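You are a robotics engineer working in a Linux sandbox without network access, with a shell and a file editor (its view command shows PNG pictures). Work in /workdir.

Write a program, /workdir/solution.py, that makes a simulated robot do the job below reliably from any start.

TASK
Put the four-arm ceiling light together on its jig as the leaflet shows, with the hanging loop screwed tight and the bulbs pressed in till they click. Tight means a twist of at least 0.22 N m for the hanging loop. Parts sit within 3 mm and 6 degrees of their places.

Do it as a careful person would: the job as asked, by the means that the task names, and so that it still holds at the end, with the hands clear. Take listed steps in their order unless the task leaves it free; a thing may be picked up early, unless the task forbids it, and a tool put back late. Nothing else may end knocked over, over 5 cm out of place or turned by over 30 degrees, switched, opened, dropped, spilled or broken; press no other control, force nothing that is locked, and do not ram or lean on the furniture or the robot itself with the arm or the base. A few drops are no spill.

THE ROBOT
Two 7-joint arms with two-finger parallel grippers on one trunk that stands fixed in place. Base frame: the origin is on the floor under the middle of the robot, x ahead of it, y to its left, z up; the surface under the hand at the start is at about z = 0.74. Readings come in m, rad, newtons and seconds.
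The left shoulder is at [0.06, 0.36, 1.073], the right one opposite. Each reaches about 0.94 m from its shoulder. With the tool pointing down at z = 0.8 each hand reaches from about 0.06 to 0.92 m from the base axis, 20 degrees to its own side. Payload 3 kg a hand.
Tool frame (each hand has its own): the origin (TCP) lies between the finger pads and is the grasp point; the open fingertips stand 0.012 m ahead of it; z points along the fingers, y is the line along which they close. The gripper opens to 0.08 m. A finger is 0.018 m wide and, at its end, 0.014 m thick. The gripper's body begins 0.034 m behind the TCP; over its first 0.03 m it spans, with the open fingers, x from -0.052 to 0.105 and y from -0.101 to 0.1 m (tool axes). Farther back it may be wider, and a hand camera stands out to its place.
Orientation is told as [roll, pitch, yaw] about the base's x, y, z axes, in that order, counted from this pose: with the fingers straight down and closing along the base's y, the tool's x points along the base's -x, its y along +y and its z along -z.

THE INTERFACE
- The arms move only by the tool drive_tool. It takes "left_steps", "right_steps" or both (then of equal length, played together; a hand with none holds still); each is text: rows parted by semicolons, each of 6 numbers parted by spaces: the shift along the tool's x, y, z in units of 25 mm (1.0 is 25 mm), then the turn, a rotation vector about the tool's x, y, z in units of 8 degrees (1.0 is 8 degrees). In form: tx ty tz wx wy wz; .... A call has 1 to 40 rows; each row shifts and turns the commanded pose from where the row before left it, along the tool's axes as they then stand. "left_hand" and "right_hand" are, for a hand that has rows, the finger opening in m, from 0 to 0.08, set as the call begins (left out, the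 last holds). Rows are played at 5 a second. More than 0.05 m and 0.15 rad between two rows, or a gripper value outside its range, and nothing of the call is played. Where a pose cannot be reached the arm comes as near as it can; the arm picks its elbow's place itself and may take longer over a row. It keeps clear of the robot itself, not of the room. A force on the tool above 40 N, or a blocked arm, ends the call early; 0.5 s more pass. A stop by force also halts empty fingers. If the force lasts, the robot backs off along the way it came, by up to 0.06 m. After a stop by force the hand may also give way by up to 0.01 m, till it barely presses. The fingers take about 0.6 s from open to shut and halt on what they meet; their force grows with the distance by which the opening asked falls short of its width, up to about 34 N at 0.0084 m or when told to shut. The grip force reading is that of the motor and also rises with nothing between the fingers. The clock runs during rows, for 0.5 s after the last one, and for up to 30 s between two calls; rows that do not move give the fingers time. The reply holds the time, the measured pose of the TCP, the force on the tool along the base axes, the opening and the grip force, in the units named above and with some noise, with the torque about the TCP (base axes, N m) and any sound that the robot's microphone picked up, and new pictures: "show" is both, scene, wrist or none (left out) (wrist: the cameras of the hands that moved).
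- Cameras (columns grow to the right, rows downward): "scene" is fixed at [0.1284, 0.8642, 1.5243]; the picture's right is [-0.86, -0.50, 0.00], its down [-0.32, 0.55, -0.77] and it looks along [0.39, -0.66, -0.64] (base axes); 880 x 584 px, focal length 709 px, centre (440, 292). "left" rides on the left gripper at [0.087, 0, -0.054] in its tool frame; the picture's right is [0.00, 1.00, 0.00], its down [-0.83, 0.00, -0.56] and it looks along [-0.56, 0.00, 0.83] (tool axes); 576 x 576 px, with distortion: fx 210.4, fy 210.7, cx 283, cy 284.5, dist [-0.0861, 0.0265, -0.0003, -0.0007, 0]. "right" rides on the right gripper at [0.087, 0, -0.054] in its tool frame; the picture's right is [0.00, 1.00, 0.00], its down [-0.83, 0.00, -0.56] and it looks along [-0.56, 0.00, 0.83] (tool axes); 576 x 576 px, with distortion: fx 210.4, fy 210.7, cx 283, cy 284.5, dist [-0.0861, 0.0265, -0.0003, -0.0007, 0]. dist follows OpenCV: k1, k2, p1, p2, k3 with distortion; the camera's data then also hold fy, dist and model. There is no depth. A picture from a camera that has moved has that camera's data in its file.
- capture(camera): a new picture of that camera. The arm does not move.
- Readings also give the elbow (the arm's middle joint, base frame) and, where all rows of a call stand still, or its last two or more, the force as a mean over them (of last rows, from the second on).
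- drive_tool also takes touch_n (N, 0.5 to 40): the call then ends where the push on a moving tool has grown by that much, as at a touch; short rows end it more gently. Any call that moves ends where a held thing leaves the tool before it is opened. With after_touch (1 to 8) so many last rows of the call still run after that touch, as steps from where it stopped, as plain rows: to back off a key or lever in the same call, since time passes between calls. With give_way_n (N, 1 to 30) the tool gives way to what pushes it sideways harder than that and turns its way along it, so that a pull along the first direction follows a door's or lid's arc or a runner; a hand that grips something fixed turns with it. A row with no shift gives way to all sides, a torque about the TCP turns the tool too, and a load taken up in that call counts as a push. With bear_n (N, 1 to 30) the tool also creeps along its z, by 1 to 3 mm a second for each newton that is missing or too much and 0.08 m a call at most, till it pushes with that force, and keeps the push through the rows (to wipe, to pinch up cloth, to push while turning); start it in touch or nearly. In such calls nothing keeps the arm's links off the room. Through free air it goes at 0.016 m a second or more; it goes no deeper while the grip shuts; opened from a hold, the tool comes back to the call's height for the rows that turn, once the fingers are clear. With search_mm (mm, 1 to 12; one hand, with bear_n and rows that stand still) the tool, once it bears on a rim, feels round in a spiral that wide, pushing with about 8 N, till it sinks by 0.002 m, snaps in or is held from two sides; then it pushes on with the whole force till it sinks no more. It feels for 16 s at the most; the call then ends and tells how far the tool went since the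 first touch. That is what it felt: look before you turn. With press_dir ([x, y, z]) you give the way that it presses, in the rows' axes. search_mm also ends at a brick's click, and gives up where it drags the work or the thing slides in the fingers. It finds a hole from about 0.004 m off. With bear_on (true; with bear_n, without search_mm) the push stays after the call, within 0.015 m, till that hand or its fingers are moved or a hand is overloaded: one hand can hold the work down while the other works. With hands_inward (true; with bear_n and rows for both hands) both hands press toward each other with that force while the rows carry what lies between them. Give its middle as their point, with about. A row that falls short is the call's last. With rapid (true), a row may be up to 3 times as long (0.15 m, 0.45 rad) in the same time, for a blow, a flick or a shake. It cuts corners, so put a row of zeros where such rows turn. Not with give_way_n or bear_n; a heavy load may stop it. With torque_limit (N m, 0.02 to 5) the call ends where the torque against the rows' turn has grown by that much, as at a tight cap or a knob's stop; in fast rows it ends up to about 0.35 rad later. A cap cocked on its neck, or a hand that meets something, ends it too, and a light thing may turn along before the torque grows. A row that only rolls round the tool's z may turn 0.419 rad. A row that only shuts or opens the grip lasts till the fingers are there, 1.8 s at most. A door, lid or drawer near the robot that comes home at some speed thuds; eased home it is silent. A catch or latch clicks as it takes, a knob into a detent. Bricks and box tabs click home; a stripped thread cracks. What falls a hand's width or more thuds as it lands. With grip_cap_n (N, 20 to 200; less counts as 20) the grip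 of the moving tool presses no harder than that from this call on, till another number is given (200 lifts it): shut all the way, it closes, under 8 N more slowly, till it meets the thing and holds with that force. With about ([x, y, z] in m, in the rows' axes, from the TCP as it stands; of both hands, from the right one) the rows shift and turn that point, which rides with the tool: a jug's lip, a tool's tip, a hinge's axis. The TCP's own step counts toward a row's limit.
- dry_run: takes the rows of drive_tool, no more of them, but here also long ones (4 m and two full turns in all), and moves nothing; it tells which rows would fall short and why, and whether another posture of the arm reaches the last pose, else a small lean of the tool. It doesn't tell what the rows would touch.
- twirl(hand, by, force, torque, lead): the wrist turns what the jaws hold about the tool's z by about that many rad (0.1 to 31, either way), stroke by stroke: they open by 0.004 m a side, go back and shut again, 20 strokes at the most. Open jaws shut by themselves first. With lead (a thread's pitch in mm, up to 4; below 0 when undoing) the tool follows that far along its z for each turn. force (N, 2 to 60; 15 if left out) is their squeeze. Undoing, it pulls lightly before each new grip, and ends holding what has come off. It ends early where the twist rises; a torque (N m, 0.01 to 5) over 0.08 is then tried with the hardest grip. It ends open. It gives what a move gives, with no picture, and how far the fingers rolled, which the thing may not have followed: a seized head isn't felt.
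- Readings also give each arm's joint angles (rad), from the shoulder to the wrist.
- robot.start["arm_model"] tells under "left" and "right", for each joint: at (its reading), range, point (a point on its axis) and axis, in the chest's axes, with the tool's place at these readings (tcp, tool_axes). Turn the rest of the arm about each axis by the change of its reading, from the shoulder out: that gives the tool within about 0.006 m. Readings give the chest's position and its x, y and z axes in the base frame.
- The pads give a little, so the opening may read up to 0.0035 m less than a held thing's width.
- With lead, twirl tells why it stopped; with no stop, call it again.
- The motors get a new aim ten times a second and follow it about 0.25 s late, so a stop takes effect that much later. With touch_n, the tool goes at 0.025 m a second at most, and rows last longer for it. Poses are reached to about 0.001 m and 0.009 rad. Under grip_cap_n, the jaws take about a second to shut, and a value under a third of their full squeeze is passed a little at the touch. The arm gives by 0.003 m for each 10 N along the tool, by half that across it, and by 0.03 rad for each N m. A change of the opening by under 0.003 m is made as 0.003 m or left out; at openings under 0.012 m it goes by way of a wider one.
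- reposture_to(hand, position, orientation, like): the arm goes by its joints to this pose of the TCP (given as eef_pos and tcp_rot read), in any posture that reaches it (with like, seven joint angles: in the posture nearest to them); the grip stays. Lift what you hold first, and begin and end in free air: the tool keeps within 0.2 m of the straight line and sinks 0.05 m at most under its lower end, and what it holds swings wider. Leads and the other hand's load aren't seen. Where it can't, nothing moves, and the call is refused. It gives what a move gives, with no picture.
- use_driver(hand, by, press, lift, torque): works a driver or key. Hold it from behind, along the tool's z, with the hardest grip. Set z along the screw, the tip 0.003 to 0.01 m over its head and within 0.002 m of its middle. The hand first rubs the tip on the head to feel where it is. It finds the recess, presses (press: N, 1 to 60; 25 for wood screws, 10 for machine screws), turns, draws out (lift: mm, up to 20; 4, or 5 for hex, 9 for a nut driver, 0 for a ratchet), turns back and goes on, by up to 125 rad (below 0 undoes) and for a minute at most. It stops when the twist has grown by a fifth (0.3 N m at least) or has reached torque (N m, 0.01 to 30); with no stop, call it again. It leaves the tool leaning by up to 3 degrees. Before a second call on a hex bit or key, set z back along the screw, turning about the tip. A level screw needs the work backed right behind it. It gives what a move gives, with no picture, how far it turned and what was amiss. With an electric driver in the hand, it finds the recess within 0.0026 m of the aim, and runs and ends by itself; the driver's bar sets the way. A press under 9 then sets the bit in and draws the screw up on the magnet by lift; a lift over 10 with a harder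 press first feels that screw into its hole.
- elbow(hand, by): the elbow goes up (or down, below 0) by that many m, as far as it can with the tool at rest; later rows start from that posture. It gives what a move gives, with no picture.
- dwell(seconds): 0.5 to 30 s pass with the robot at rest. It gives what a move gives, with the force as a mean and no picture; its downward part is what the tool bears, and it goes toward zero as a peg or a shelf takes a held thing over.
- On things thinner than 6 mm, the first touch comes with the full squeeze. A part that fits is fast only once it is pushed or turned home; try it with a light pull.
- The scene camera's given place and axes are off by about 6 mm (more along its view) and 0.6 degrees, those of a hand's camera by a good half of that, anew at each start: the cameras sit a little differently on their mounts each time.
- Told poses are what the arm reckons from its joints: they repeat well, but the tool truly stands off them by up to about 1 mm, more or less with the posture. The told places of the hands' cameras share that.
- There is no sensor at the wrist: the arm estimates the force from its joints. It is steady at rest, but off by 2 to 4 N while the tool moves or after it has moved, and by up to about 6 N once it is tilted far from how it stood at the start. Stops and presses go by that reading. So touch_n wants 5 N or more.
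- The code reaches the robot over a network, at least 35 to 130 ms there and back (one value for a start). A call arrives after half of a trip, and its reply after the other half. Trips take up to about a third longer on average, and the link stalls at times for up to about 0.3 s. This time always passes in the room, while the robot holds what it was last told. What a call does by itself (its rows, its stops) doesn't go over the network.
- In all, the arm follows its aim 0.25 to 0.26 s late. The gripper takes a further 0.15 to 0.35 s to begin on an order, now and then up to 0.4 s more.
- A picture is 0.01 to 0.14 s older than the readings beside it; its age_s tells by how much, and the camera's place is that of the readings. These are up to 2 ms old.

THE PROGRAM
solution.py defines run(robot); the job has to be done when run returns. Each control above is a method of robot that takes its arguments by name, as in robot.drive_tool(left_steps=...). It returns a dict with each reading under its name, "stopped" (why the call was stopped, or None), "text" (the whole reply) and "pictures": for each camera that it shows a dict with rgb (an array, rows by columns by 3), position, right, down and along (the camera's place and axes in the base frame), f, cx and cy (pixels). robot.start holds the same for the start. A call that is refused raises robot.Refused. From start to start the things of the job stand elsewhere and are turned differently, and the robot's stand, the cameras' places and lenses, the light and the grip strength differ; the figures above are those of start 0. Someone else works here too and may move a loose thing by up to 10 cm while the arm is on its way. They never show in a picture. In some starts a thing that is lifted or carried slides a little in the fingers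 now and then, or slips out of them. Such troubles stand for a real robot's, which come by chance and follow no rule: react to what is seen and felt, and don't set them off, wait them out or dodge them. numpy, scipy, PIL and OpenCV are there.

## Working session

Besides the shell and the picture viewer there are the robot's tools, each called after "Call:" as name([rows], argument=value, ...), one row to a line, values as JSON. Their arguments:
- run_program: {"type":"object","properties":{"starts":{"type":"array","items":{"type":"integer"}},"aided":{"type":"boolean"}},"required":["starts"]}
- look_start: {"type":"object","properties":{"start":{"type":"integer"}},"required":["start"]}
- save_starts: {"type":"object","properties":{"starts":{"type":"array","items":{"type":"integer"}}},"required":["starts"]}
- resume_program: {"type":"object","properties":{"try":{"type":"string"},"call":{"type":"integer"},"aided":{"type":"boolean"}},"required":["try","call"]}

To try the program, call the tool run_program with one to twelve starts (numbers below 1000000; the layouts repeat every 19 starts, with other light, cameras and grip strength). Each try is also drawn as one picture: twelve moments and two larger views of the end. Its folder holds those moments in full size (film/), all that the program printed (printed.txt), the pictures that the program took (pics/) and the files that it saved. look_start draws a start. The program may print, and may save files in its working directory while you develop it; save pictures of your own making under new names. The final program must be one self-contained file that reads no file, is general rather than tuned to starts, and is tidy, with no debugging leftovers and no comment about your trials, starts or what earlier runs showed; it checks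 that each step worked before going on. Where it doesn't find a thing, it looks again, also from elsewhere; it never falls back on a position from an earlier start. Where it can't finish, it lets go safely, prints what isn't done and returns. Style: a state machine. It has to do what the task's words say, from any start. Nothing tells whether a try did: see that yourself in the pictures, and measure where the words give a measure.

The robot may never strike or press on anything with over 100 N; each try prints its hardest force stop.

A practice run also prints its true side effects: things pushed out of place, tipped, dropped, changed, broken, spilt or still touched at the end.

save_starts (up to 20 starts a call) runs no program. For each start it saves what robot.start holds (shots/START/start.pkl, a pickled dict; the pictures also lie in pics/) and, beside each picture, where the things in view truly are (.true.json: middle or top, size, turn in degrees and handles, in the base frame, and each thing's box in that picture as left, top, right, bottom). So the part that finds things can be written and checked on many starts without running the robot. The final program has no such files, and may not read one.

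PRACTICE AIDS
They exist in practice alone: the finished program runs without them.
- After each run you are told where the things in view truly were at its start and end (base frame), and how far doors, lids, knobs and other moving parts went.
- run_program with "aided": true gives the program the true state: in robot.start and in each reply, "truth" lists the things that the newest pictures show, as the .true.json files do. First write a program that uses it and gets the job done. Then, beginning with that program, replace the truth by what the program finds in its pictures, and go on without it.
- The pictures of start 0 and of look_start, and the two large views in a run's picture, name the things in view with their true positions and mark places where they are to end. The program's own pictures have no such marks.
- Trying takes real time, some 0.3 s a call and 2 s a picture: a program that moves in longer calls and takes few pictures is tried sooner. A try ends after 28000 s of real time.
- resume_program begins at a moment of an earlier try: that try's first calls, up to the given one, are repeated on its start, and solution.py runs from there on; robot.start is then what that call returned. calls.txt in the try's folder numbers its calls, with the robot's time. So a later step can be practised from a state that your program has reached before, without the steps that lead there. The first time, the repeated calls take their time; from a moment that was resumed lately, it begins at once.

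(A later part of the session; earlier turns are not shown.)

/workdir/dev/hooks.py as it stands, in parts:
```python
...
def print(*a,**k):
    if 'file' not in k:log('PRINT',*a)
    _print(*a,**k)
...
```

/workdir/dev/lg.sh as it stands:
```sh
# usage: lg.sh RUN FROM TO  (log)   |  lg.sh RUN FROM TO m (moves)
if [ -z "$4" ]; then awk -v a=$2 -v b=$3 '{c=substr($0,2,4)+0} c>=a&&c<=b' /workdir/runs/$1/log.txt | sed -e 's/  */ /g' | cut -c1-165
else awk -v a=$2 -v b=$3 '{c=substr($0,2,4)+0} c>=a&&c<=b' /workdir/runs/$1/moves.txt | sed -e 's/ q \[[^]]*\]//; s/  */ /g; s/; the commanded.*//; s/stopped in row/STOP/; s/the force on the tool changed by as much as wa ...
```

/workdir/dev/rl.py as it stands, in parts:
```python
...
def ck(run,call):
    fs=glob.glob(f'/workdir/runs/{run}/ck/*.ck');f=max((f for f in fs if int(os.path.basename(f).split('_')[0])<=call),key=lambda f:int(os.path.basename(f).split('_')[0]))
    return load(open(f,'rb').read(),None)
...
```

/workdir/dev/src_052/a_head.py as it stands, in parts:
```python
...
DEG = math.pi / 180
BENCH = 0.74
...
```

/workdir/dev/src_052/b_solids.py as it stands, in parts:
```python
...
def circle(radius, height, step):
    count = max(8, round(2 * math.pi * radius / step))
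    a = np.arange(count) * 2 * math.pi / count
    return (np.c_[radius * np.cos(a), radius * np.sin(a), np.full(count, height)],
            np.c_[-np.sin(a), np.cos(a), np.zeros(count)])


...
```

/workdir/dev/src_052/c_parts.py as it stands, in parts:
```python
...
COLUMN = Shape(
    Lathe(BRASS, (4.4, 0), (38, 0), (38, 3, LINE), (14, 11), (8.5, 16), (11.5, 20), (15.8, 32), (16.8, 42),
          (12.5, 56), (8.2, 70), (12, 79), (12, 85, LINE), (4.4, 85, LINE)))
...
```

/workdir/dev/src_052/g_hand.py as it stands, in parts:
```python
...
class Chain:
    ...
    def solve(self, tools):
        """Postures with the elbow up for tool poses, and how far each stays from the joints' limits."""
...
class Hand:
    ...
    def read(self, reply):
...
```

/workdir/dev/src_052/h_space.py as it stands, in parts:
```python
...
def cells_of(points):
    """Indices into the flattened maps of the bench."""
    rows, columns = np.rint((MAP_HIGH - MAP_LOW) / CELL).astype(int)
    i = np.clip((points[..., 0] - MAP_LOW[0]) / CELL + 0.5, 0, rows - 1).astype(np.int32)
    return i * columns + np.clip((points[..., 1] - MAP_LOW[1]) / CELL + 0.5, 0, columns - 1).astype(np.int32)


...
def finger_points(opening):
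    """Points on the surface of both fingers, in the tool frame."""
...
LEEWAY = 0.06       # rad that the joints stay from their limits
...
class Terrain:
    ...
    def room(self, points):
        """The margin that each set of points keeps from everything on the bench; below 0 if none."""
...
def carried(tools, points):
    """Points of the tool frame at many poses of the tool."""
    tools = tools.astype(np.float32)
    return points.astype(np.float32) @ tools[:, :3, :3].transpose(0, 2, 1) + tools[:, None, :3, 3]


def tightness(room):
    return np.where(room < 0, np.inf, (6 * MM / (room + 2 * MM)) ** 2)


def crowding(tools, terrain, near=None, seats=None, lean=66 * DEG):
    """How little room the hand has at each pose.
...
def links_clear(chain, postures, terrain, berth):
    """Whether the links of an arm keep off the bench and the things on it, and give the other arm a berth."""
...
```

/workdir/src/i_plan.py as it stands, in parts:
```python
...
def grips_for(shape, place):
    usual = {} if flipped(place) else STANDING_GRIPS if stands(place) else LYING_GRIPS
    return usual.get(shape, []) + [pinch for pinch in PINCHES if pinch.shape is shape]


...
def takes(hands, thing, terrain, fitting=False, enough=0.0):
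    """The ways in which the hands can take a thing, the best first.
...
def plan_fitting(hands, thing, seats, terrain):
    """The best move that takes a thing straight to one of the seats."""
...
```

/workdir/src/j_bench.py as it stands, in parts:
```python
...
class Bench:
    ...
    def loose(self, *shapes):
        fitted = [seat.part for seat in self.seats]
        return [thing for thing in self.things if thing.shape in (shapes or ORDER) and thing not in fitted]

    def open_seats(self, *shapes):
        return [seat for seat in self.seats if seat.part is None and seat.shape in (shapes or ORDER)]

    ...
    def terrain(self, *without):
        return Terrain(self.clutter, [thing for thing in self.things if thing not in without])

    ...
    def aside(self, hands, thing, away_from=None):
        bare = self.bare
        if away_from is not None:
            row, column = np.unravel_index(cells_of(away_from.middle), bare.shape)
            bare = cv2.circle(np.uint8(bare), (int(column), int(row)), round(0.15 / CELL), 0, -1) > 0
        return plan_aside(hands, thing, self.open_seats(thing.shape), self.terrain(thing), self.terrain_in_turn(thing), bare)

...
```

```bash
cd /workdir && ls runs/053_start153 runs/053_start153/pics | head -120; sh dev/lg.sh 053_start153 155 235 | cut -c1-220 | head -150; ls dev
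```

```text
runs/053_start153:
calls.txt
ck
film
film.png
log.txt
looks.pkl
moves.txt
pics
printed.txt
solution.py

runs/053_start153/pics:
000_left.json
000_left.png
000_right.json
000_right.png
000_scene.json
000_scene.png
006_left.json
006_left.png
009_left.json
009_left.png
012_left.json
012_left.png
015_left.json
015_left.png
019_left.json
019_left.png
022_left.json
022_left.png
026_left.json
026_left.png
029_left.json
029_left.png
037_right.json
037_right.png
040_right.json
040_right.png
043_right.json
043_right.png
045_right.json
045_right.png
050_right.json
050_right.png
053_right.json
053_right.png
057_right.json
057_right.png
060_right.json
060_right.png
063_right.json
063_right.png
070_right.json
070_right.png
075_right.json
075_right.png
079_right.json
079_right.png
086_right.json
086_right.png
092_right.json
092_right.png
094_right.json
094_right.png
102_right.json
102_right.png
107_right.json
107_right.png
115_left.json
115_left.png
121_left.json
121_left.png
125_left.json
125_left.png
128_left.json
128_left.png
131_left.json
131_left.png
135_left.json
135_left.png
143_left.json
143_left.png
145_left.json
145_left.png
148_left.json
148_left.png
151_left.json
151_left.png
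155_left.json
155_left.png
162_left.json
162_left.png
164_left.json
164_left.png
167_left.json
167_left.png
170_left.json
170_left.png
172_left.json
172_left.png
180_left.json
180_left.png
184_left.json
184_left.png
187_left.json
187_left.png
190_left.json
190_left.png
192_left.json
192_left.png
195_left.json
195_left.png
197_left.json
197_left.png
199_left.json
199_left.png
201_left.json
201_left.png
210_left.json
[ 155 523] settle [0.1 0.3 0. ] [0.1 0. 0.2]
[ 155 523] seat sup 0.49 moved [-1. 0.5 -0.1] [0. 0. 0.2] [781.9 -51.1 774.9]
[ 155 523] support ARM [751. -20.9 812.7] 0.69 ERR [ 1. -0.9 0.7] tilt 0.5/0 dyaw 0.2
[ 155 523] CHOOSE
[ 155 523] MOVE left COLUMN [891.7 287.4 782.5] cost 0.5 along 79 aside 0 skew 0 pitch -20 open 38 yaw -30 -> SEAT [701.4 29.5 799. ] cpu 0.3
[ 155 523] APPROACH
[ 157 531] settle [-0.4 -0.6 1.1] [-0. -0. 0.2]
[ 157 531] support COLUMN [891.7 287.4 782.5] 0.1 ERR [-62.3 32.4 -0.5] tilt 0.0/0
[ 157 531] SEARCH
[ 159 538] settle [ 0.2 -0.3 0.4] [0.1 0.1 0.2]
[ 161 546] settle [-0.5 0.4 0. ] [0. 0.1 0. ]
[ 163 554] settle [ 0.7 0.1 -1.2] [ 0.1 0.1 -0. ]
[ 163 554] support COLUMN [891.7 287.4 782.5] 0.08 ERR [-62.3 32.4 -0.5] tilt 0.0/0
[ 163 554] NOTE found COLUMN [953.4 254.8 782.5] 0.56 ERR [-0.6 -0.2 -0.5] tilt 0.0/0
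[ 163 554] NOTE hook out ERR [-6.3 -2.3 11.6] tilt 10.8/0 dyaw -2.6
[ 163 554] missing {} cal 2 cpu 2.4
[ 163 554] CHOOSE
[ 163 554] MOVE left ARM [743.7 77.6 823.6] cost 0.4 along 66 aside 0 skew 0 pitch 0 open 31 yaw 15 -> SEAT [782.7 110.8 775. ] cpu 0.6
[ 163 554] APPROACH
[ 165 563] settle [-0.7 -0.1 0.8] [-0.1 -0.1 -0. ]
[ 165 563] support ARM [743.8 77.8 822.9] 0.44 ERR [-6.2 -2.2 10.9] tilt 5.3/0 dyaw -1.3
[ 165 563] GRASP
[ 167 569] lower gap -0.0 xy [0.1 0.1] F [ 0.5 -0.1 0.5] 
[ 168 570] grip w 16.6
[ 169 571] ! ['stopped in row 5 (left hand): the held thing left the tool; the commanded pose is now the measured one']
[ 170 573] PRINT The arm slipped out of the fingers.
[ 171 574] SEARCH
[ 173 585] settle [-0.3 0.2 1.4] [-0.1 -0.1 0.1]
[ 175 593] settle [ 0.3 -0.3 -0.5] [-0.2 0. -0.1]
[ 177 600] settle [0.2 0.1 0.5] [-0.1 0.2 -0. ]
[ 177 600] support ARM [649. -19.4 811.5] 0.78 ERR [-1. 0.5 -0.5] tilt 0.4/0 dyaw 0.1
[ 177 600] support ARM [649.5 79.5 812.6] 0.63 ERR [-0.5 -0.5 0.6] tilt 1.3/0 dyaw -0.3
[ 177 600] support ARM [750.1 -20.3 812.7] 0.66 ERR [ 0.1 -0.3 0.7] tilt 0.5/0 dyaw 0.4
[ 177 600] NOTE tumbled ARM 3 (array([750. , 78.7, 806.6]), np.float64(0.44), 'ERR [ 1.1 -2.2 -5.4] tilt 2.8/0 dyaw -0.8') cpu 7
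[ 180 621] settle [-1.3 0. 0.3] [-0.1 -0.1 0.1]
[ 182 631] settle [ 0.5 0. -0.9] [-0.3 -0.1 -0.1]
[ 184 637] settle [ 0.4 0.3 -0.1] [ 0. 0. -0.1]
[ 184 637] support ARM [649.1 -19.5 811.5] 0.64 ERR [-0.9 0.5 -0.5] tilt 0.4/0 dyaw 0.1
[ 184 637] support ARM [649.5 79.5 812.6] 0.63 ERR [-0.6 -0.5 0.6] tilt 1.3/0 dyaw -0.3
[ 184 637] support ARM [750. -20.3 812.7] 0.66 ERR [ 0.1 -0.3 0.7] tilt 0.5/0 dyaw 0.4
[ 184 637] support DISH [478.7 280.8 747.1] 0.47 ERR [ 0.7 -0.2 0. ] tilt 0.0/0
[ 184 637] support BULB [ 665.6 -178.9 752.2] 0.52 ERR [-0.6 0.2 0.2] tilt 94.2/94
[ 184 637] support TUBE [525.7 -41.2 760.6] 0.65 ERR [ 0.6 -0.2 0.5] tilt 0.0/0
[ 184 637] support TUBE [ 525.1 -157.8 760.6] 0.58 ERR [0.1 0.2 0.5] tilt 0.0/0
[ 184 637] support TUBE [ 779.7 -219.8 760.6] 0.56 ERR [-0.3 -0.8 0.5] tilt 0.0/0
[ 184 637] support COLUMN [953.5 255. 782.5] 0.53 ERR [-0.5 -0. -0.5] tilt 0.0/0
[ 184 637] NOTE tumbled ARM 6 (array([749.4, 80.8, 812.3]), np.float64(0.64), 'ERR [ 0.5 -0.2 0.3] tilt 0.8/0 dyaw 1.0') cpu 12
[ 184 637] support ARM [749.4 80.8 812.3] 0.64 ERR [ 0.4 -0.1 0.3] tilt 0.7/0 dyaw 0.8
[ 184 637] missing {} cal 2 cpu 29.7
[ 184 637] CHOOSE
[ 184 637] SURVEY
[ 187 669] settle [-0.1 -1.2 1.2] [0.3 0. 0. ]
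[ 189 677] settle [-0.1 0.1 -0.4] [0.3 0. 0. ]
[ 191 684] settle [ 0. -0.2 -0.3] [ 0.3 0. -0.1]
[ 193 690] settle [0.1 0.4 0. ] [-0.2 0.2 0. ]
[ 196 701] settle [-0.4 0. 0. ] [ 0.1 -0.1 -0.1]
[ 198 709] settle [-0.7 -0.7 0.2] [-0.2 0.1 0.2]
[ 201 722] settle [-0.3 0.1 -0.3] [0. 0.1 0. ]
[ 203 730] settle [ 0.1 -0.2 -0.4] [ 0.2 -0.1 0.1]
[ 207 751] settle [-0.9 0.8 -1. ] [ 0.3 -0.3 0. ]
[ 209 759] settle [-0.1 0.1 -0.9] [ 0.3 -0.3 0. ]
[ 211 766] settle [-0.2 0.5 1.3] [ 0.1 0.1 -0.2]
[ 213 772] settle [-0.6 -0.3 -0.2] [-0.1 -0.2 0.2]
[ 216 783] settle [ 0.2 -0.2 0.5] [ 0.1 -0.4 0.1]
[ 218 790] settle [-0.4 0.5 -0.1] [ 0.1 -0. -0.1]
[ 221 803] settle [ 0. -0.5 0.1] [0.1 0.2 0.1]
[ 223 812] settle [-0.5 0.4 0.9] [ 0.1 -0.2 -0. ]
[ 223 812] support RACK [ 771.2 -355.7 747. ] 0.66 
[ 223 812] support SLEEVE [ 801.1 -591.4 815. ] 0.55 
[ 223 812] support ARM [650.7 -20.6 811.5] 0.54 ERR [ 0.7 -0.7 -0.5] tilt 0.4/0 dyaw -0.2
[ 223 812] support ARM [649.7 79.2 812.6] 0.56 ERR [-0.3 -0.8 0.6] tilt 1.3/0 dyaw -0.7
[ 223 812] support ARM [751.7 -21. 812.7] 0.69 ERR [ 1.7 -1.1 0.7] tilt 0.5/0 dyaw 0.3
[ 223 812] support LOOP [732.9 499.5 747.6] 0.54 
[ 223 812] support DISH [478.3 281. 747.1] 0.6 ERR [0.3 0. 0. ] tilt 0.0/0
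[ 223 812] support DISH [ 481. -314.2 747.1] 0.61 ERR [ 1. -0.2 0. ] tilt 0.0/0
[ 223 812] support DISH [ 875.3 -301.7 747.1] 0.75 ERR [ 1.3 -1.7 0. ] tilt 0.0/0
[ 223 812] support DISH [ 639.7 -319.9 747.1] 0.71 ERR [ 1.7 -0.9 0. ] tilt 0.0/0
[ 223 812] support BULB [ 567.8 -420.8 751.8] 0.67 ERR [ 1.3 -0.8 -0.2] tilt 93.1/94
[ 223 812] support BULB [ 570.1 -234.5 752.5] 0.64 ERR [ 0.9 -0.6 0.6] tilt 94.8/94
[ 223 812] support BULB [ 666.6 -179.7 752.6] 0.65 ERR [ 0.5 -0.7 0.7] tilt 94.6/94
[ 223 812] support BULB [ 915.8 -418. 753. ] 0.61 ERR [ 250. -239.8 1.1] tilt 95.4/94
[ 223 812] support TUBE [ 822.1 -461.6 760.6] 0.69 ERR [ 1.1 -1.6 0.5] tilt 0.0/0
[ 223 812] support TUBE [526.8 -41.8 760.6] 0.61 ERR [ 1.8 -0.8 0.5] tilt 0.0/0
[ 223 812] support TUBE [ 526.2 -158.4 760.6] 0.62 ERR [ 1.1 -0.4 0.5] tilt 0.0/0
[ 223 812] support TUBE [ 781. -220.4 760.6] 0.74 ERR [ 0.9 -1.4 0.5] tilt 0.0/0
[ 223 812] support COLUMN [952.6 255. 782.5] 0.54 ERR [-1.4 0. -0.5] tilt 0.0/0
[ 223 812] support ARM [750.5 80.6 812.3] 0.58 ERR [ 1.5 -0.4 0.3] tilt 0.7/0 dyaw 0.2
[ 223 812] missing {} cal 2 cpu 8.5
[ 223 812] JIG [701.4 29.5 817.1] 0.61 tilt 0
[ 223 812] RACK [ 771.2 -355.7 747. ] 0.69 tilt 0
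[ 223 812] SLEEVE [ 801.1 -591.4 815. ] 0.64 tilt 0
[ 223 812] ARM [650.7 -20.6 811.5] 0.63 tilt 0
[ 223 812] ARM [649.7 79.2 812.6] 0.63 tilt 1
[ 223 812] ARM [751.7 -21. 812.7] 0.65 tilt 1
[ 223 812] LOOP [732.9 499.5 747.6] 0.53 tilt 104
[ 223 812] DISH [478.3 281. 747.1] 0.65 tilt 0
[ 223 812] DISH [ 481. -314.2 747.1] 0.63 tilt 0
[ 223 812] DISH [ 875.3 -301.7 747.1] 0.75 tilt 0
[ 223 812] DISH [ 639.7 -319.9 747.1] 0.69 tilt 0
[ 223 812] BULB [ 567.8 -420.8 751.8] 0.67 tilt 93
[ 223 812] BULB [ 570.1 -234.5 752.5] 0.65 tilt 95
[ 223 812] BULB [ 666.6 -179.7 752.6] 0.68 tilt 95
[ 223 812] BULB [ 915.8 -418. 753. ] 0.62 tilt 95
[ 223 812] TUBE [ 822.1 -461.6 760.6] 0.69 tilt 0
[ 223 812] TUBE [526.8 -41.8 760.6] 0.69 tilt 0
[ 223 812] TUBE [ 526.2 -158.4 760.6] 0.63 tilt 0
[ 223 812] TUBE [ 781. -220.4 760.6] 0.61 tilt 0
[ 223 812] COLUMN [952.6 255. 782.5] 0.56 tilt 0
[ 223 812] ARM [750.5 80.6 812.3] 0.64 tilt 1
[ 223 812] CHOOSE
[ 223 812] FINISH
[ 230 854] NOTE askew 3.0 [] | 45: 135: -135: -45:
[ 230 854] PRINT Not done: 1 x column not fitted; 1 x hanging loop not fitted; 4 x dish not fitted; 4 x candle tube not fitted; 4 x bulb not fitted; the hanging loop
[ 230 854] END real 587 cpu 113 mem 297
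a.png
acc.py
acc2.py
b.png
both.sh
build.py
c.png
cal1.pkl
cal10.pkl
cal11.pkl
cal12.pkl
cal13.pkl
cal14.pkl
cal15.pkl
cal16.pkl
cal17.pkl
cal18.pkl
cal19.pkl
cal2.pkl
cal3.pkl
cal4.pkl
cal5.pkl
cal6.pkl
cal7.pkl
cal8.pkl
cal9.pkl
cam.py
clutter1.pkl
clutter10.pkl
clutter11.pkl
clutter12.pkl
clutter13.pkl
clutter14.pkl
clutter15.pkl
clutter16.pkl
clutter17.pkl
clutter18.pkl
clutter19.pkl
clutter2.pkl
clutter3.pkl
clutter4.pkl
clutter5.pkl
clutter6.pkl
clutter7.pkl
clutter8.pkl
clutter9.pkl
col.pkl
dev.sh
dims.py
dr.sh
drops.py
e1.py
ed.py
env.py
faults.txt
found1.pkl
found10.pkl
found11.pkl
found12.pkl
found13.pkl
found14.pkl
found15.pkl
found16.pkl
found17.pkl
found18.pkl
found19.pkl
found2.pkl
found3.pkl
found4.pkl
found5.pkl
found6.pkl
found7.pkl
found8.pkl
found9.pkl
gaps.py
hooks.py
last.py
lg.sh
lib0.py
m0.png
m1.png
m2.png
m3.png
m4.png
mont.py
o1
o2
resume.txt
rl.py
src_025
src_026
src_027
src_029
src_030
src_032
src_034
src_041
src_043
src_046
src_047
src_049
src_052
st.py
sum.py
t1.py
t10.py
t11.py
t12.py
t13.py
t14.py
t15.py
t16.py
t17.py
t18.py
t19.py
t2.py
t20.py
t21.py
t22.py
t23.py
t24.py
t25.py
t26.py
t27.py
t28.py
t29.py
t3.py
t30.py
t31.py
t32.py
t33.py
t4.py
t40.py
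t41.py
t42.py
t43.py
t44.py
t45.py
t46.py
t5.py
t50.py
t51.py
t6.py
t60.py
t7.py
t70.py
t71.py
t72.py
t73.py
t74.py
t8.py
t9.py
truth.txt
u1.py
u2.py
u3.py
u4.py
u5.py
u6.py
u7.py
u8.py
u9.py
v1.py
v10.py
v11.py
v2.py
v3.py
v4.py
v5.py
v6.py
v7.py
v8.py
v9.py
ver0.pkl
ver1.pkl
x1.py
x10.py
x11.py
x2.py
x3.py
x4.py
x5.py
x6.py
x7.py
x8.py
x9.py
xlib.py
```

View /workdir/runs/053_start153/film.png

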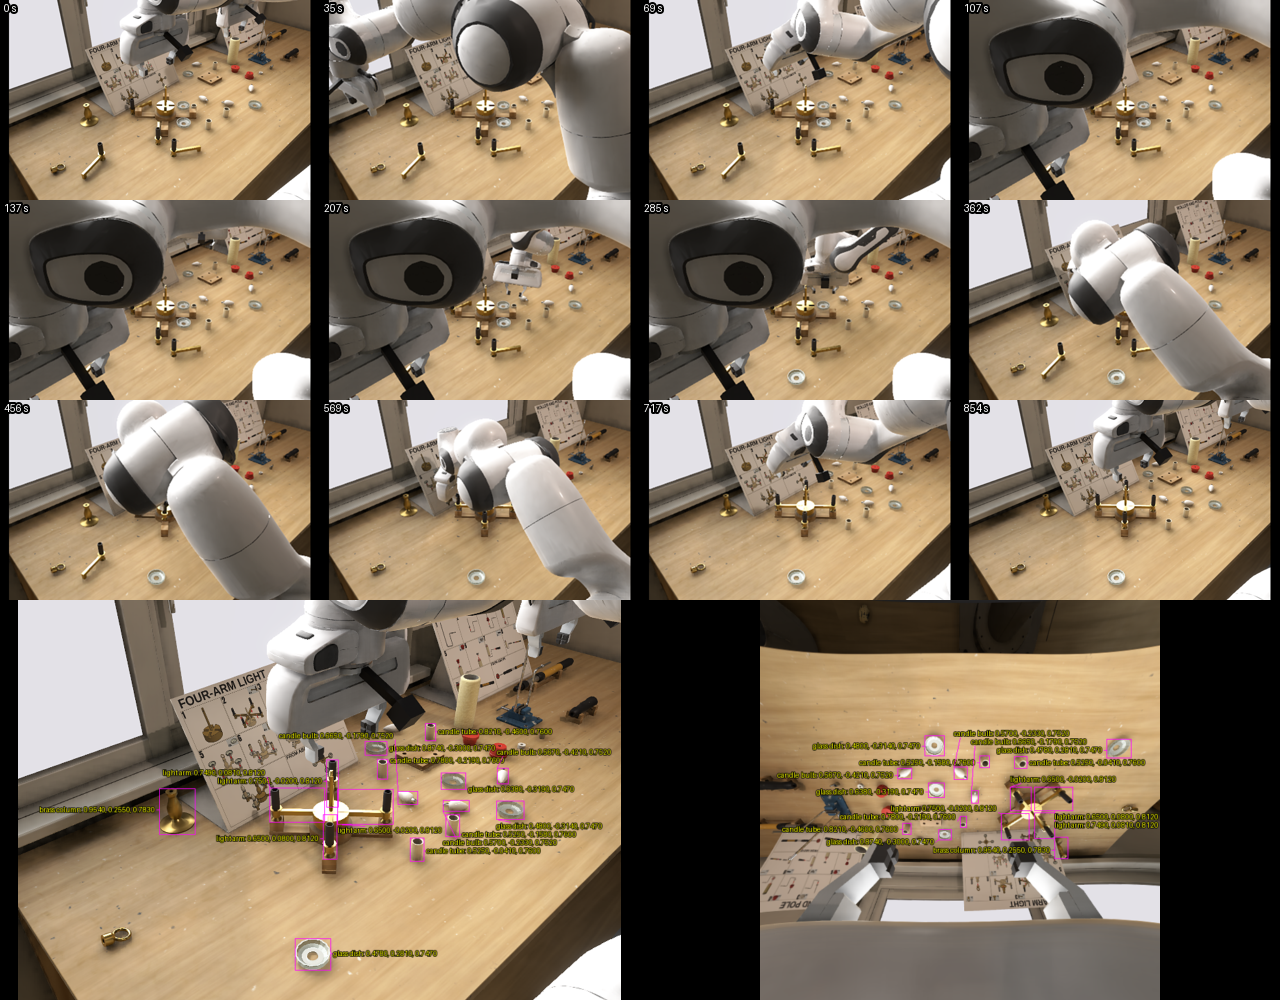

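```bash
cd /workdir && cat dev/rl.py; ls runs/053_start153/ck; cat dev/dev.sh; cat dev/build.py; cat dev/x11.py | head -60; cat dev/xlib.py
```

```text
exec(open('/workdir/dev/env.py').read())
def looks(run):
    out={};d=glob.glob(f'/workdir/runs/{run}')[0];f=open(d+'/looks.pkl','rb')
    while True:
        try:r=pickle.load(f)
        except EOFError:break
        r['dir']=d;out[r['call']]=r
    pics=[p for p in sorted(glob.glob(d+'/pics/*.png'),key=lambda p:int(os.path.basename(p).split('_')[0])) if 'scene' not in p]
    pos=np.array([json.load(open(p[:-3]+'json'))['position'] for p in pics]);k=0
    for r in out.values():
        while k<len(pics) and np.abs(pos[k]-r['pic']['position']).max()>1e-6:k+=1
        r['file']=pics[k] if k<len(pics) else None;k+=1
    return out
def view_of(r):
    return View(dict(r['pic'],rgb=np.array(Image.open(r['file']).convert('RGB'))),r['tool'],r['opening'],r['mount'])
def crop(v,point,half=0.05,size=430):
    d=np.linalg.norm(point-v.eye);uv=v.project(np.array([point]))[0];h=half*v.focal[0]/d
    z=size/2/h;M=np.array([[z,0,size/2-uv[0]*z],[0,z,size/2-uv[1]*z]])
    return Image.fromarray(cv2.warpAffine(v.rgb,M,(size,size),flags=cv2.INTER_CUBIC)).rotate(180)
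def devmod():
    g=globals()
    exec(compile(open('/workdir/src/z_run.py').read(),'z_run','exec'),g)
    src=open('/workdir/dev/hooks.py').read()
    exec(src[:src.index('class Spy')].replace("open('log.txt','a')","sys.stdout"),g)
def ck(run,call):
    fs=glob.glob(f'/workdir/runs/{run}/ck/*.ck');f=max((f for f in fs if int(os.path.basename(f).split('_')[0])<=call),key=lambda f:int(os.path.basename(f).split('_')[0]))
    return load(open(f,'rb').read(),None)
devmod()
_h=open('/workdir/dev/hooks.py').read();exec(_h[_h.index('def describe'):_h.index('def dev_step')])
exec(_h[_h.index('def true_centre'):_h.index('def wrapm')])
0_0.0.ck
102_376.3.ck
105_389.6.ck
109_397.8.ck
111_412.8.ck
117_424.5.ck
120_428.9.ck
123_442.5.ck
127_451.0.ck
128_456.3.ck
134_468.7.ck
137_473.1.ck
139_481.2.ck
143_489.5.ck
145_504.6.ck
152_518.6.ck
155_522.9.ck
157_531.1.ck
163_554.2.ck
165_563.2.ck
171_574.3.ck
184_637.0.ck
223_811.8.ck
41_169.4.ck
43_208.4.ck
47_216.8.ck
48_222.3.ck
54_231.4.ck
57_247.1.ck
61_256.1.ck
62_264.7.ck
68_273.6.ck
70_284.7.ck
74_293.4.ck
75_301.4.ck
81_310.4.ck
87_344.6.ck
91_352.8.ck
92_358.6.ck
99_371.7.ck
cd /workdir; python dev/build.py src/z_run.py dev/hooks.py && python -c "import solution"
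import glob,sys
parts=sorted(glob.glob('/workdir/src/[a-y]_*.py'))
s=''.join(open(f).read() for f in parts)
if len(sys.argv)>1:
    for f in sys.argv[1:]:s+='\n\n'+open(f).read()
else: s+=open('/workdir/src/z_run.py').read()
open('/workdir/solution.py','w').write(s)
print(len(s.splitlines()),'lines')
def run(robot):
    L,R=setup(robot)
    glide(R,at(.5,-.25,1.09,0,0));glide(R,at(.5,-.14,1.06,90,-40));say(R)
    for k,yaw in enumerate((0,90,-90)):
        glide(L,at(.5,.08 if yaw==0 else .08,1.0,yaw,0));say(L)
        keep(f'v{k}',R.look());keep(f'T{k}',L.tool)
import pickle,os,time
np.set_printoptions(precision=2,suppress=True,linewidth=200)
def at(x,y,z,yaw=0,pitch=0):return pose([x,y,z],tool_rotation(yaw*DEG,pitch*DEG))
def say(h,tag=''):
    extra=[l for l in h.reply['text'].split('\n') if not l.startswith(('stops so','left_','right_','time','chest','left joints','right joints'))]
    print(tag,'t',h.reply['time'],h.tool[:3,3]*1e3,np.degrees(h.reply[h.side+'_tcp_rot']).round(1),'F',h.force,'T',h.torque,'w',round(h.width*1e3,1),h.reply[h.side+'_gripper_force'],'err',(h.tool-h.aim)[:3,3]*1e3,np.degrees(turn_vector(h.tool[:3,:3]@h.aim[:3,:3].T)),[e.replace('; the commanded pose now lies on the row\'s line, as far along as the tool got','').replace('the force on the tool changed by as much as was asked','TOUCH') for e in extra] or '')
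SAVED={}
def raw(v):
    if isinstance(v,list):return [raw(x) for x in v]
    if not isinstance(v,View):return v
    R=v.told[:3,:3]
    return dict(view=(dict(rgb=v.rgb,position=v.told[:3,3],right=R[:,0],down=R[:,1],along=R[:,2],f=v.focal[0],fy=v.focal[1],cx=v.centre[0],cy=v.centre[1],dist=v.lens),v.tool,v.opening,inverse(v.told)@v.frame))
def keep(name,v):
    SAVED[name]=raw(v);pickle.dump(SAVED,open('saved.pkl','wb'));return v
def setup(robot,state=None):
    if 'arm_model' not in robot.start:robot.start['arm_model']=pickle.load(open('/workdir/shots/0/start.pkl','rb'))['arm_model']
    L,R=Hand(robot,'left'),Hand(robot,'right')
    L.mount=pose(np.array([2.28,.74,.38])*MM,turn(np.array([-.47,-.1,3.07])*MM));R.mount=pose(np.array([-3.35,-1.77,-7.14])*MM,turn(np.array([-7.58,-.86,-3.28])*MM))
    if state:
        S=pickle.load(open('/workdir/runs/'+state+'/saved.pkl','rb'));SAVED.update({k:v for k,v in S.items() if isinstance(v,np.ndarray)})
    return L,R
def up(h,mm,**k):return h.drive([shifted(h.aim,Z*mm*MM)],**k)
def armpose(x,y,yaw):return pose(np.r_[np.array([x,y])+level(yaw*DEG)[:2]*.04375,BENCH],turn(Z*yaw*DEG))
def pick(h,shape,P,grasp,opening,tag,deg=0,back=.07):
    """grasp: tool pose in the part's frame"""
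    T=P@grasp;glide(h,shifted(h.tool,Z*max(0,.98-h.tool[2,3])));glide(h,pose(np.r_[T[:2,3],.98],T[:3,:3]),opening=opening)
    h.drive([shifted(T,Z*back)]);v=keep(tag+'_pre',h.look());P=keep(tag+'_P',seek(shape,P,[v],2,deg));T=P@grasp
    h.drive([shifted(T,Z*.008)],stride=.015);h.drive([T],stride=.003,rest=1)
    h.drive([],rest=1,opening=0);G=inverse(h.tool)@P
    up(h,40,stride=.015);print(h.stopped);v=keep(tag+'_held',h.look());say(h,'held');assert h.width>.004;return keep(tag+'_G',inhand(shape,G,[v],deg))
def glide(h,T,**k):
    y0=h.reply[h.side+'_tcp_rot'][2];y1=math.atan2(-T[0,1],T[1,1])
    q=h.chain.solve([T])[0][0];want=h.chain.mirror*((q[6]-q[0])-(h.angles[6]-h.angles[0]-h.angles[2]));dy=want+wrap(y1-y0-want)
    p0=h.reply[h.side+'_tcp_rot'][1];p1=math.asin(T[2,0])
    n=max(1,int(abs(dy)/1.0)+1)
    path=[pose(h.tool[:3,3]+(T[:3,3]-h.tool[:3,3])*s,tool_rotation(y0+dy*s,p0+(p1-p0)*s)) for s in np.arange(1,n)/n]+[T]
    return h.drive(path,**k)
def seek(shape,P,views,mm=2.5,deg=0,z=0,others=()):
    c=apply(P,shape.middle)
    ways=shifts(X*mm*MM,Y*mm*MM)+(shifts(Z*z*MM) if z else [])+(turns(c,Z*deg*DEG) if deg else [])
    Q,s=measure(shape,P,views,ways,others);print('  seek',Q[:3,3]*1e3,'yaw',round(heading(Q[:3,0])/DEG,2),'moved',(Q-P)[:3,3]*1e3,'sup',round(s,2));return Q
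def inhand(shape,G,views,spin=0,others=()):
    ways=shifts(X*1.5*MM,Y*.6*MM,Z*1.5*MM)+turns(np.zeros(3),Y*3*DEG,X*.7*DEG)+(turns(G[:3,3],G[:3,2]*spin*DEG) if spin else [])
    Q,s=measure(shape,G,views,ways,others,True);print('  inhand',Q[:3,3]*1e3,'moved',(Q-G)[:3,3]*1e3,np.degrees(turn_vector(Q[:3,:3]@G[:3,:3].T)),'sup',round(s,2));return Q
def lying(shape,x,y,hd,tilt):
    R=turn(Z*hd*DEG)@turn(Y*tilt*DEG)@turn(Z*math.pi/2);P=pose([0,0,0],R);p=apply(P,shape.points);c=apply(P,shape.middle)
    return pose([x-c[0],y-c[1],BENCH-p[:,2].min()],R)
def spun(goal,G,yaw):
    T=goal@inverse(G);return turned_about(T,Z*wrap(yaw*DEG-math.atan2(-T[0,1],T[1,1])),goal[:3,3])
```

```bash
cd /workdir && cat src/a_head.py src/c_parts.py src/g_hand.py
```

```text
"""Puts the four-arm ceiling light together on its jig.

Order of the leaflet: arms, column, hanging loop, dishes, candle tubes, bulbs.

The hand cameras are calibrated on the grain of the bench.  Parts are found by
their colour and then measured by fitting their outlines to the pictures, on
the bench and again in the fingers.  Every grasp and move is checked against
what was seen.  A state machine at the end of this file runs the job.

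Lengths are in metres, except in the drawings of the parts (millimetres).
A pose is a 4 x 4 matrix in the base frame.
"""
import collections
import enum
import functools
import itertools
import math

import cv2
import numpy as np
from scipy import ndimage
from scipy.optimize import least_squares
from scipy.spatial import ConvexHull, cKDTree
from scipy.spatial.transform import Rotation

MM = 0.001
DEG = math.pi / 180
BENCH = 0.74
X, Y, Z = np.eye(3)
SIDES = ("left", "right")


# ---------------------------------------------------------------- geometry

def unit(v):
    return v / np.maximum(np.linalg.norm(v, axis=-1, keepdims=True), 1e-12)


def turn(vector):
    """Rotation matrix of a rotation vector."""
    return cv2.Rodrigues(np.asarray(vector, float))[0]


def turn_vector(rotation):
    return Rotation.from_matrix(rotation).as_rotvec()


def pose(position=(0, 0, 0), rotation=np.eye(3)):
    matrix = np.eye(4)
    matrix[:3, :3] = rotation
    matrix[:3, 3] = position
    return matrix


def inverse(matrix):
    back = matrix[:3, :3].T
    return pose(-back @ matrix[:3, 3], back)


def apply(matrix, points):
    return points @ matrix[:3, :3].T + matrix[:3, 3]


def shifted(matrix, by):
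    return pose(matrix[:3, 3] + by, matrix[:3, :3])


def turned_about(matrix, vector, pivot):
    rotation = turn(vector)
    return pose(pivot + rotation @ (matrix[:3, 3] - pivot), rotation @ matrix[:3, :3])


def angle_between(a, b):
    return math.atan2(np.linalg.norm(np.cross(a, b)), np.dot(a, b))


def turn_onto(a, b):
    """The shortest rotation vector that takes direction a to direction b."""
    return unit(np.cross(a, b)) * angle_between(a, b)


def wrap(angle):
    return (angle + math.pi) % (2 * math.pi) - math.pi


def heading(v):
    return math.atan2(v[1], v[0])


def level(angle):
    return np.array([math.cos(angle), math.sin(angle), 0.0])


def tool_rotation(yaw=0.0, pitch=0.0, roll=0.0):
    return turn(Z * yaw) @ turn(Y * pitch) @ turn(X * roll) @ np.diag([-1.0, 1.0, -1.0])


def yaw_of(tool):
    return heading(tool[:3, 1]) - math.pi / 2


def apart(a, b):
    """The distance between two points, seen from above."""
    return np.linalg.norm(a[:2] - b[:2])


# --------------------------------------------------- drawings of the parts

LINE = "line"
BRASS, BLACK, PALE, WOOD = range(4)
QUARTERS = [k * math.pi / 2 for k in range(4)]

JIG = Shape(
    Lathe(BRASS, (0, 25), (38, 25), (38, 58.8, LINE), (3.9, 58.8), (3.9, 155.2, LINE), (0, 155.2)),
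    Lathe(WOOD, (0, 0), (46, 0), (46, 25, LINE), (0, 25)),
    *[Block(WOOD, (101, -14, -1), (129, 14, 35), a) for a in QUARTERS],
    *[Block(WOOD, (0, -14, -1), (105, 14, 9), a) for a in QUARTERS],
    cuts=[Block(BRASS, (13.9, -5.1, 48), (38, 5.1, 58.8), a) for a in QUARTERS]
    + [Block(BRASS, (14.2, -4.8, 48.3), (40, 4.8, 60), a) for a in QUARTERS])

RACK = Shape(Block(WOOD, (-45, -45, -1), (45, 45, 15)),
             *[Block(BLACK, (23.5, 23.5, 10), (32.5, 32.5, 15.1), a) for a in QUARTERS])

SLEEVE = Shape(Lathe(WOOD, (19, 0), (28, 0), (28, 144), (25, 150), (20, 150, LINE), (19, 149)),
               Lathe(BLACK, (0, 0), (19.5, 0), (19.5, 149), (0, 149)))

ARM = Shape(
    Block(BRASS, (-100.5, -4.5, 13.2), (0, 4.5, 24.2)),
    Block(BRASS, (-100.5, -4.5, 0), (-88.6, 4.5, 14)),
    Lathe(BRASS, (0, 0), (10.7, 0, LINE), (6, 6), (8.8, 10), (8.8, 23), (12.9, 26), (12.9, 29, LINE), (0, 29)),
    Lathe(BLACK, (0, 28), (8.45, 28), (8.45, 73.8), (7.3, 75), (6.1, 75, LINE), (5.4, 73.5), (5.4, 63), (0, 63)))

COLUMN = Shape(
    Lathe(BRASS, (4.4, 0), (38, 0), (38, 3, LINE), (14, 11), (8.5, 16), (11.5, 20), (15.8, 32), (16.8, 42),
          (12.5, 56), (8.2, 70), (12, 79), (12, 85, LINE), (4.4, 85, LINE)))

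LOOP = Shape(
    Lathe(BRASS, (0, 12), (4.3, 12), (4.3, 0, LINE), (10.45, 0, LINE), (10.45, 13, LINE), (6.5, 18.8), (0, 18.8)),
    Ring(BRASS, 31.7, 13.5, 2.6))

DISH = Shape(
    Lathe(PALE, (9.15, 0, LINE), (18, 0), (28.7, 6), (28.7, 14.3, LINE), (26, 14.3, LINE), (25.5, 8), (17, 4),
          (9.15, 4, LINE)))

TUBE = Shape(Lathe(PALE, (9.4, 0, LINE), (11.75, 0, LINE), (11.75, 41.2, LINE), (9.4, 41.2, LINE)))

BULB = Shape(
    Lathe(PALE, (0, 0), (4.7, 0, LINE), (4.7, 13.5), (0, 13.5)),
    Lathe(PALE, (0, 12.5), (5.4, 12.5), (10.3, 17.5), (12.4, 24), (12.3, 31), (9.7, 43), (5.7, 52), (1.7, 58),
          (0, 58.5)))

SOCKET_RADIUS = 115 * MM    # from the rod to a socket of the finished light
RACK_TOP = 15 * MM
POST_TOP = 35 * MM          # heights on the jig, over the bench
HUB_TOP = 59 * MM
ROD_TIP = 155 * MM
COLUMN_TOP = 85 * MM        # over its own foot
CUP_TOP = 29 * MM           # heights on an arm, over its foot
DISH_FLOOR = 33 * MM
BULB_FOOT = 64.5 * MM
BULB_TIP = 58.5 * MM        # over its own foot
THREAD = 6.5 * MM           # how far over its seat the loop rests before it is screwed down
PITCH = 1 * MM
# How far over its seat each part enters it.
ENTRY = {ARM: 24 * MM, COLUMN: 96 * MM, LOOP: 4.5 * MM, DISH: 46 * MM, TUBE: 42 * MM, BULB: 10.5 * MM}
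# How far over its seat it may be let go: a dish or a tube slides the rest of the way.
LET_GO = {ARM: 5 * MM, COLUMN: 5 * MM, LOOP: 2.5 * MM, DISH: 36 * MM, TUBE: 32 * MM, BULB: 5 * MM}


FINGER = np.array([(12, 9, 0, 14.3), (-6, 9, 0, 14.5), (-7, 9, 7, 15), (-22, 10.3, 14, 26), (-35, 10.5, 13, 26.5)]) * MM


def finger_sections(opening):
    """Corners of the cross-sections of both fingers, tip first, in the tool frame."""
    return np.array([[[(front * half, side * (opening / 2 + y), z)
                       for front, y in ((1, inner), (1, outer), (-1, outer), (-1, inner))]
                      for z, half, inner, outer in FINGER] for side in (-1, 1)])


# ------------------------------------------------------------------- hands

class Chain:
    """The kinematics of one arm, for many postures at once."""

    def __init__(self, model, chest):
        self.rest, self.limits = np.array(model["at"]), np.array(model["range"])
        self.points, self.axes = np.array(model["point"]) + chest, unit(np.array(model["axis"]))
        self.mirror = -np.sign(self.axes[0, 2])
        self.tool = pose(model["tcp"] + chest, Rotation.from_matrix(np.transpose(model["tool_axes"])).as_matrix())

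    def forward(self, angles):
        """Tool poses, and the points and axes of the joints."""
        frames = np.tile(np.eye(4), (len(angles), 1, 1))
        points, axes = [], []
        for point, axis, by in zip(self.points, self.axes, (angles - self.rest).T):
            points.append(frames[:, :3, :3] @ point + frames[:, :3, 3])
            axes.append(frames[:, :3, :3] @ axis)
            joint = np.tile(np.eye(4), (len(angles), 1, 1))
            joint[:, :3, :3] = Rotation.from_rotvec(by[:, None] * axis).as_matrix()
            joint[:, :3, 3] = point - joint[:, :3, :3] @ point
            frames = frames @ joint
        return frames @ self.tool, np.stack(points, 1), np.stack(axes, 1)

    def solve(self, tools):
        """Postures with the elbow up for tool poses, and how far each stays from the joints' limits."""
        tools = np.reshape(tools, (-1, 4, 4))
        wrists = tools[:, :3, 3] - 0.2 * tools[:, :3, 2] - self.points[0]
        angles = np.tile([0.0, 0.4, 0.0, 2.0, 0.0, 0.9, 0.0], (len(tools), 1))
        angles[:, 0] = -self.mirror * np.arctan2(wrists[:, 1], wrists[:, 0])
        angles[:, 6] = angles[:, 0] + self.mirror * np.arctan2(-tools[:, 0, 1], tools[:, 1, 1])
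        for _ in range(22):
            reached, points, axes = self.forward(angles)
            turning = Rotation.from_matrix(tools[:, :3, :3] @ reached[:, :3, :3].transpose(0, 2, 1)).as_rotvec()
            error = np.c_[tools[:, :3, 3] - reached[:, :3, 3], 0.3 * turning]
            slopes = np.concatenate([np.cross(axes, reached[:, None, :3, 3] - points), 0.3 * axes], 2)
            slopes[:, 2] = 0
            step = np.linalg.solve(slopes @ slopes.transpose(0, 2, 1) + 2e-4 * np.eye(7), slopes @ error[..., None])
            angles += np.clip(step[..., 0], -0.4, 0.4)
            angles[:, :6] = np.clip(angles[:, :6], *self.limits[:6].T)
        middle = self.limits[6].mean()
        angles[:, 6] = middle + wrap(angles[:, 6] - middle)
        leeway = np.minimum(angles - self.limits[:, 0], self.limits[:, 1] - angles)
        leeway[:, [3, 5]] = np.minimum(leeway[:, [3, 5]], angles[:, [3, 5]] - [0.5, 0.1])    # straight elbow, wrist
        return angles, np.where(np.linalg.norm(error, axis=1) < MM, leeway.min(1), -1.0)


def between(start, end, share):
    swing = turn_vector(end[:3, :3] @ start[:3, :3].T)
    return pose(start[:3, 3] + share * (end[:3, 3] - start[:3, 3]), turn(share * swing) @ start[:3, :3])


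def stepped(path, stride, swing):
    """The poses along a path, no farther apart than stride and swing."""
    poses = [path[0]]
    for start, end in zip(path, path[1:]):
        change = inverse(start) @ end
        count = max(np.linalg.norm(change[:3, 3]) / stride, np.linalg.norm(turn_vector(change[:3, :3])) / swing)
        count = max(1, math.ceil(count - 1e-6))
        poses += [between(start, end, (k + 1) / count) for k in range(count)]
    return poses


def nearest_on(poses, tool):
    """The pose of a path that lies nearest to the tool."""
    fine = stepped(poses, 0.2 * MM, 1.0)
    return min(fine, key=lambda each: np.linalg.norm((each - tool)[:3, 3]))


def rows_of(poses):
    changes = [inverse(start) @ end for start, end in zip(poses, poses[1:])]
    rows = [np.r_[c[:3, 3] / (25 * MM), turn_vector(c[:3, :3]) / (8 * DEG)] for c in changes]
    return "; ".join(" ".join(f"{value:.5f}" for value in row) for row in rows)


class Hand:
    """One arm with its gripper and camera."""

    def __init__(self, robot, side):
        self.robot, self.side = robot, side
        self.chain = Chain(robot.start["arm_model"][side], np.array(robot.start["chest position"]))
        self.mount = np.eye(4)
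        self.heard_click = False
        self.failures = []      # poses at which it tried in vain to take or place something
        self.way_back = []      # its last route, from the end to the start
        self.outward = 1 if side == "left" else -1
        self.parking = self.mirrored(0.30, 0.60, 1.15)
        self.read(robot.start)
        self.aim = self.tool

    def mirrored(self, x, y, z, yaw=0, pitch=0):
        """A pose that is told for the left hand (in degrees), for this hand."""
        return pose([x, y * self.outward, z], tool_rotation(yaw * DEG * self.outward, pitch * DEG))

    @property
    def parked(self):
        return apart(self.tool[:3, 3], self.parking[:3, 3]) < 0.03

    @property
    def twisted(self):
        """Whether the shoulder has swung over, which soon brings its joints to their ends."""
        return abs(self.angles[2]) > 1.7

    def read(self, reply):
        def reading(name):
            return np.array(reply[f"{self.side}_{name}"], float)

        roll, pitch, yaw = reading("tcp_rot")
        self.tool = pose(reading("eef_pos"), tool_rotation(yaw, pitch, roll))
        self.angles, self.width = reading("joint angles"), float(reading("width"))
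        self.force = reading("mean force" if f"{self.side}_mean force" in reply else "wrist_force")
        self.torque = reading("torque")
        self.reply = reply
        self.heard_click = self.heard_click or "heard: snap" in reply["text"]
        self.stopped = reply["stopped"] or ("out of reach" if "hand out of reach" in reply["text"] else "")
        return reply

    def drive(self, path, stride=0.04, swing=0.13, opening=None, rest=0, **options):
        """Moves through the poses, then rests for some rows.  Tells whether it got to the end."""
        poses = stepped([self.aim, *path], stride, swing)
        poses += poses[-1:] * rest
        if opening is not None:
            options[f"{self.side}_hand"] = float(np.clip(opening, 0, 0.08))
        for first in range(0, len(poses) - 1, 40):
            self.read(self.robot.drive_tool(**{f"{self.side}_steps": rows_of(poses[first:first + 41])}, **options))
            if self.stopped:
                self.aim = nearest_on(poses, self.tool) if "on the row's line" in self.stopped else self.tool
                return False
        self.aim = poses[-1]
        return True

    def rise(self, by, **options):
        return self.drive([shifted(self.aim, Z * by)], stride=0.012, **options)

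    def lower(self, tool, touch=7):
        """Goes slowly to a pose, or till it touches something.  Tells how far above the pose it is."""
        near = between(tool, self.aim, min(8 * MM / max(np.linalg.norm((tool - self.aim)[:3, 3]), MM), 1))
        self.drive(stepped([near, tool], 1.6 * MM, 0.13), stride=0.004, rest=1, touch_n=touch)
        return self.tool[2, 3] - tool[2, 3]

    def creep(self, way, by):
        """Edges along a direction against the friction of what it holds, till the readings show that it has gone so far."""
        start, idle = self.tool, self.force
        for _ in range(8):
            left = by - (self.tool - start)[:3, 3] @ way
            if left < 0.2 * MM or (idle - self.force) @ way > 10:
                break
            self.drive([shifted(self.aim, way * np.clip(left, 0.5 * MM, MM))], rest=2)

    def grip(self, opening):
        self.drive([], rest=1, opening=opening)

    def spin(self, angle, swing, **options):
        """Turns about the tool's own axis."""
        return self.drive([self.aim @ pose(rotation=turn(Z * angle * k / 3)) for k in (1, 2, 3)], swing=swing, **options)

    def straighten(self):
        """Takes up the usual posture, if the arm has left it.  The hand must be in free air."""
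        (angles,), (leeway,) = self.chain.solve([self.tool])
        if leeway > 0 and np.abs(angles - self.angles).max() > 0.6:
            try:
                self.read(self.robot.reposture_to(hand=self.side, position=self.tool[:3, 3].tolist(), like=angles.tolist(),
                                                  orientation=list(self.reply[f"{self.side}_tcp_rot"])))
            except self.robot.Refused:
                return
            self.aim = self.tool

    def settle(self):
        """Corrects the reckoned aim by where the tool has come to rest in free air."""
        self.aim = pose(self.tool[:3, 3], between(self.aim, self.tool, 0.4)[:3, :3])

    def look(self):
        self.drive([], rest=2, show="wrist")
        self.settle()
        return View(self.reply["pictures"][self.side], self.tool, self.width, self.mount)
```

```bash
cd /workdir && cat > dev/y1.py <<'E'
exec(open('/workdir/dev/rl.py').read())
J=ck('053_start153',223)
print(type(J), J if not hasattr(J,'bench') else '')
job=J[0] if isinstance(J,tuple) else J
b=job.bench;col=b.loose(COLUMN)[0]
T=b.terrain(col)
im=np.clip((T.top-BENCH)*(T.top>0)/0.3,0,1)
im=cv2.applyColorMap(np.uint8(im**.5*255),cv2.COLORMAP_JET)
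r,c=np.unravel_index(cells_of(col.middle),T.top.shape);cv2.circle(im,(int(c),int(r)),19,(255,255,255),1)
cv2.imwrite('dev/a.png',im[::-1,::-1])
for g in grips_for(COLUMN,col.place):
    tools=np.array(g.tools(col.place))
    if not len(tools):continue
    f=tightness(T.room(carried(tools,finger_points(g.opening))))
    c=crowding(tools,T,finger_points(g.opening))
    h=job.hands[0]
    ang,lee=h.chain.solve(tools)
    lc=links_clear(h.chain,ang,T,.3)
    print(type(g).__name__,round(g.pitch/DEG),round(g.opening*1e3),len(tools),'fingers',(f<np.inf).sum(),'body',(c<np.inf).sum(),'reach',(lee>LEEWAY).sum(),'both',((c<np.inf)&(lee>LEEWAY)).sum(),'links',((c<np.inf)&(lee>LEEWAY)&lc).sum())
mv=takes(job.hands,col,T)
print(len(mv),[round(m.cost,2) for m in mv[:5]])
print(plan_fitting(job.hands,col,b.open_seats(COLUMN),T).cost, b.aside(job.hands,col).cost, col.set_aside)
E
python dev/y1.py
```

```text
<class 'tuple'> (<__main__.Job object at 0x7fc453981fd0>, <State.CHOOSE: 'plan the next move'>, 223)
Grip 0 38 24 fingers 20 body 0 reach 0 both 0 links 0
Grip 0 31 24 fingers 24 body 0 reach 0 both 0 links 0
Grip 0 28 24 fingers 24 body 0 reach 0 both 0 links 0
Grip -20 38 24 fingers 16 body 0 reach 0 both 0 links 0
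Grip -20 31 24 fingers 24 body 1 reach 0 both 0 links 0
Grip -20 28 24 fingers 24 body 1 reach 0 both 0 links 0
Grip 20 38 24 fingers 16 body 0 reach 0 both 0 links 0
Grip 20 31 24 fingers 24 body 0 reach 0 both 0 links 0
Grip 20 28 24 fingers 24 body 0 reach 0 both 0 links 0
Grip -35 38 24 fingers 14 body 0 reach 0 both 0 links 0
Grip -35 31 24 fingers 20 body 2 reach 0 both 0 links 0
Grip -35 28 24 fingers 20 body 2 reach 0 both 0 links 0
Grip 35 38 24 fingers 14 body 0 reach 0 both 0 links 0
Grip 35 31 24 fingers 20 body 0 reach 0 both 0 links 0
Grip 35 28 24 fingers 20 body 0 reach 0 both 0 links 0
Grip 45 38 24 fingers 14 body 1 reach 2 both 0 links 0
Grip 45 31 24 fingers 18 body 3 reach 2 both 0 links 0
Grip 45 28 24 fingers 19 body 3 reach 2 both 0 links 0
Pinch 0 36 212 fingers 158 body 11 reach 9 both 0 links 0
Pinch 0 46 44 fingers 4 body 0 reach 0 both 0 links 0
0 []
inf inf 0
```

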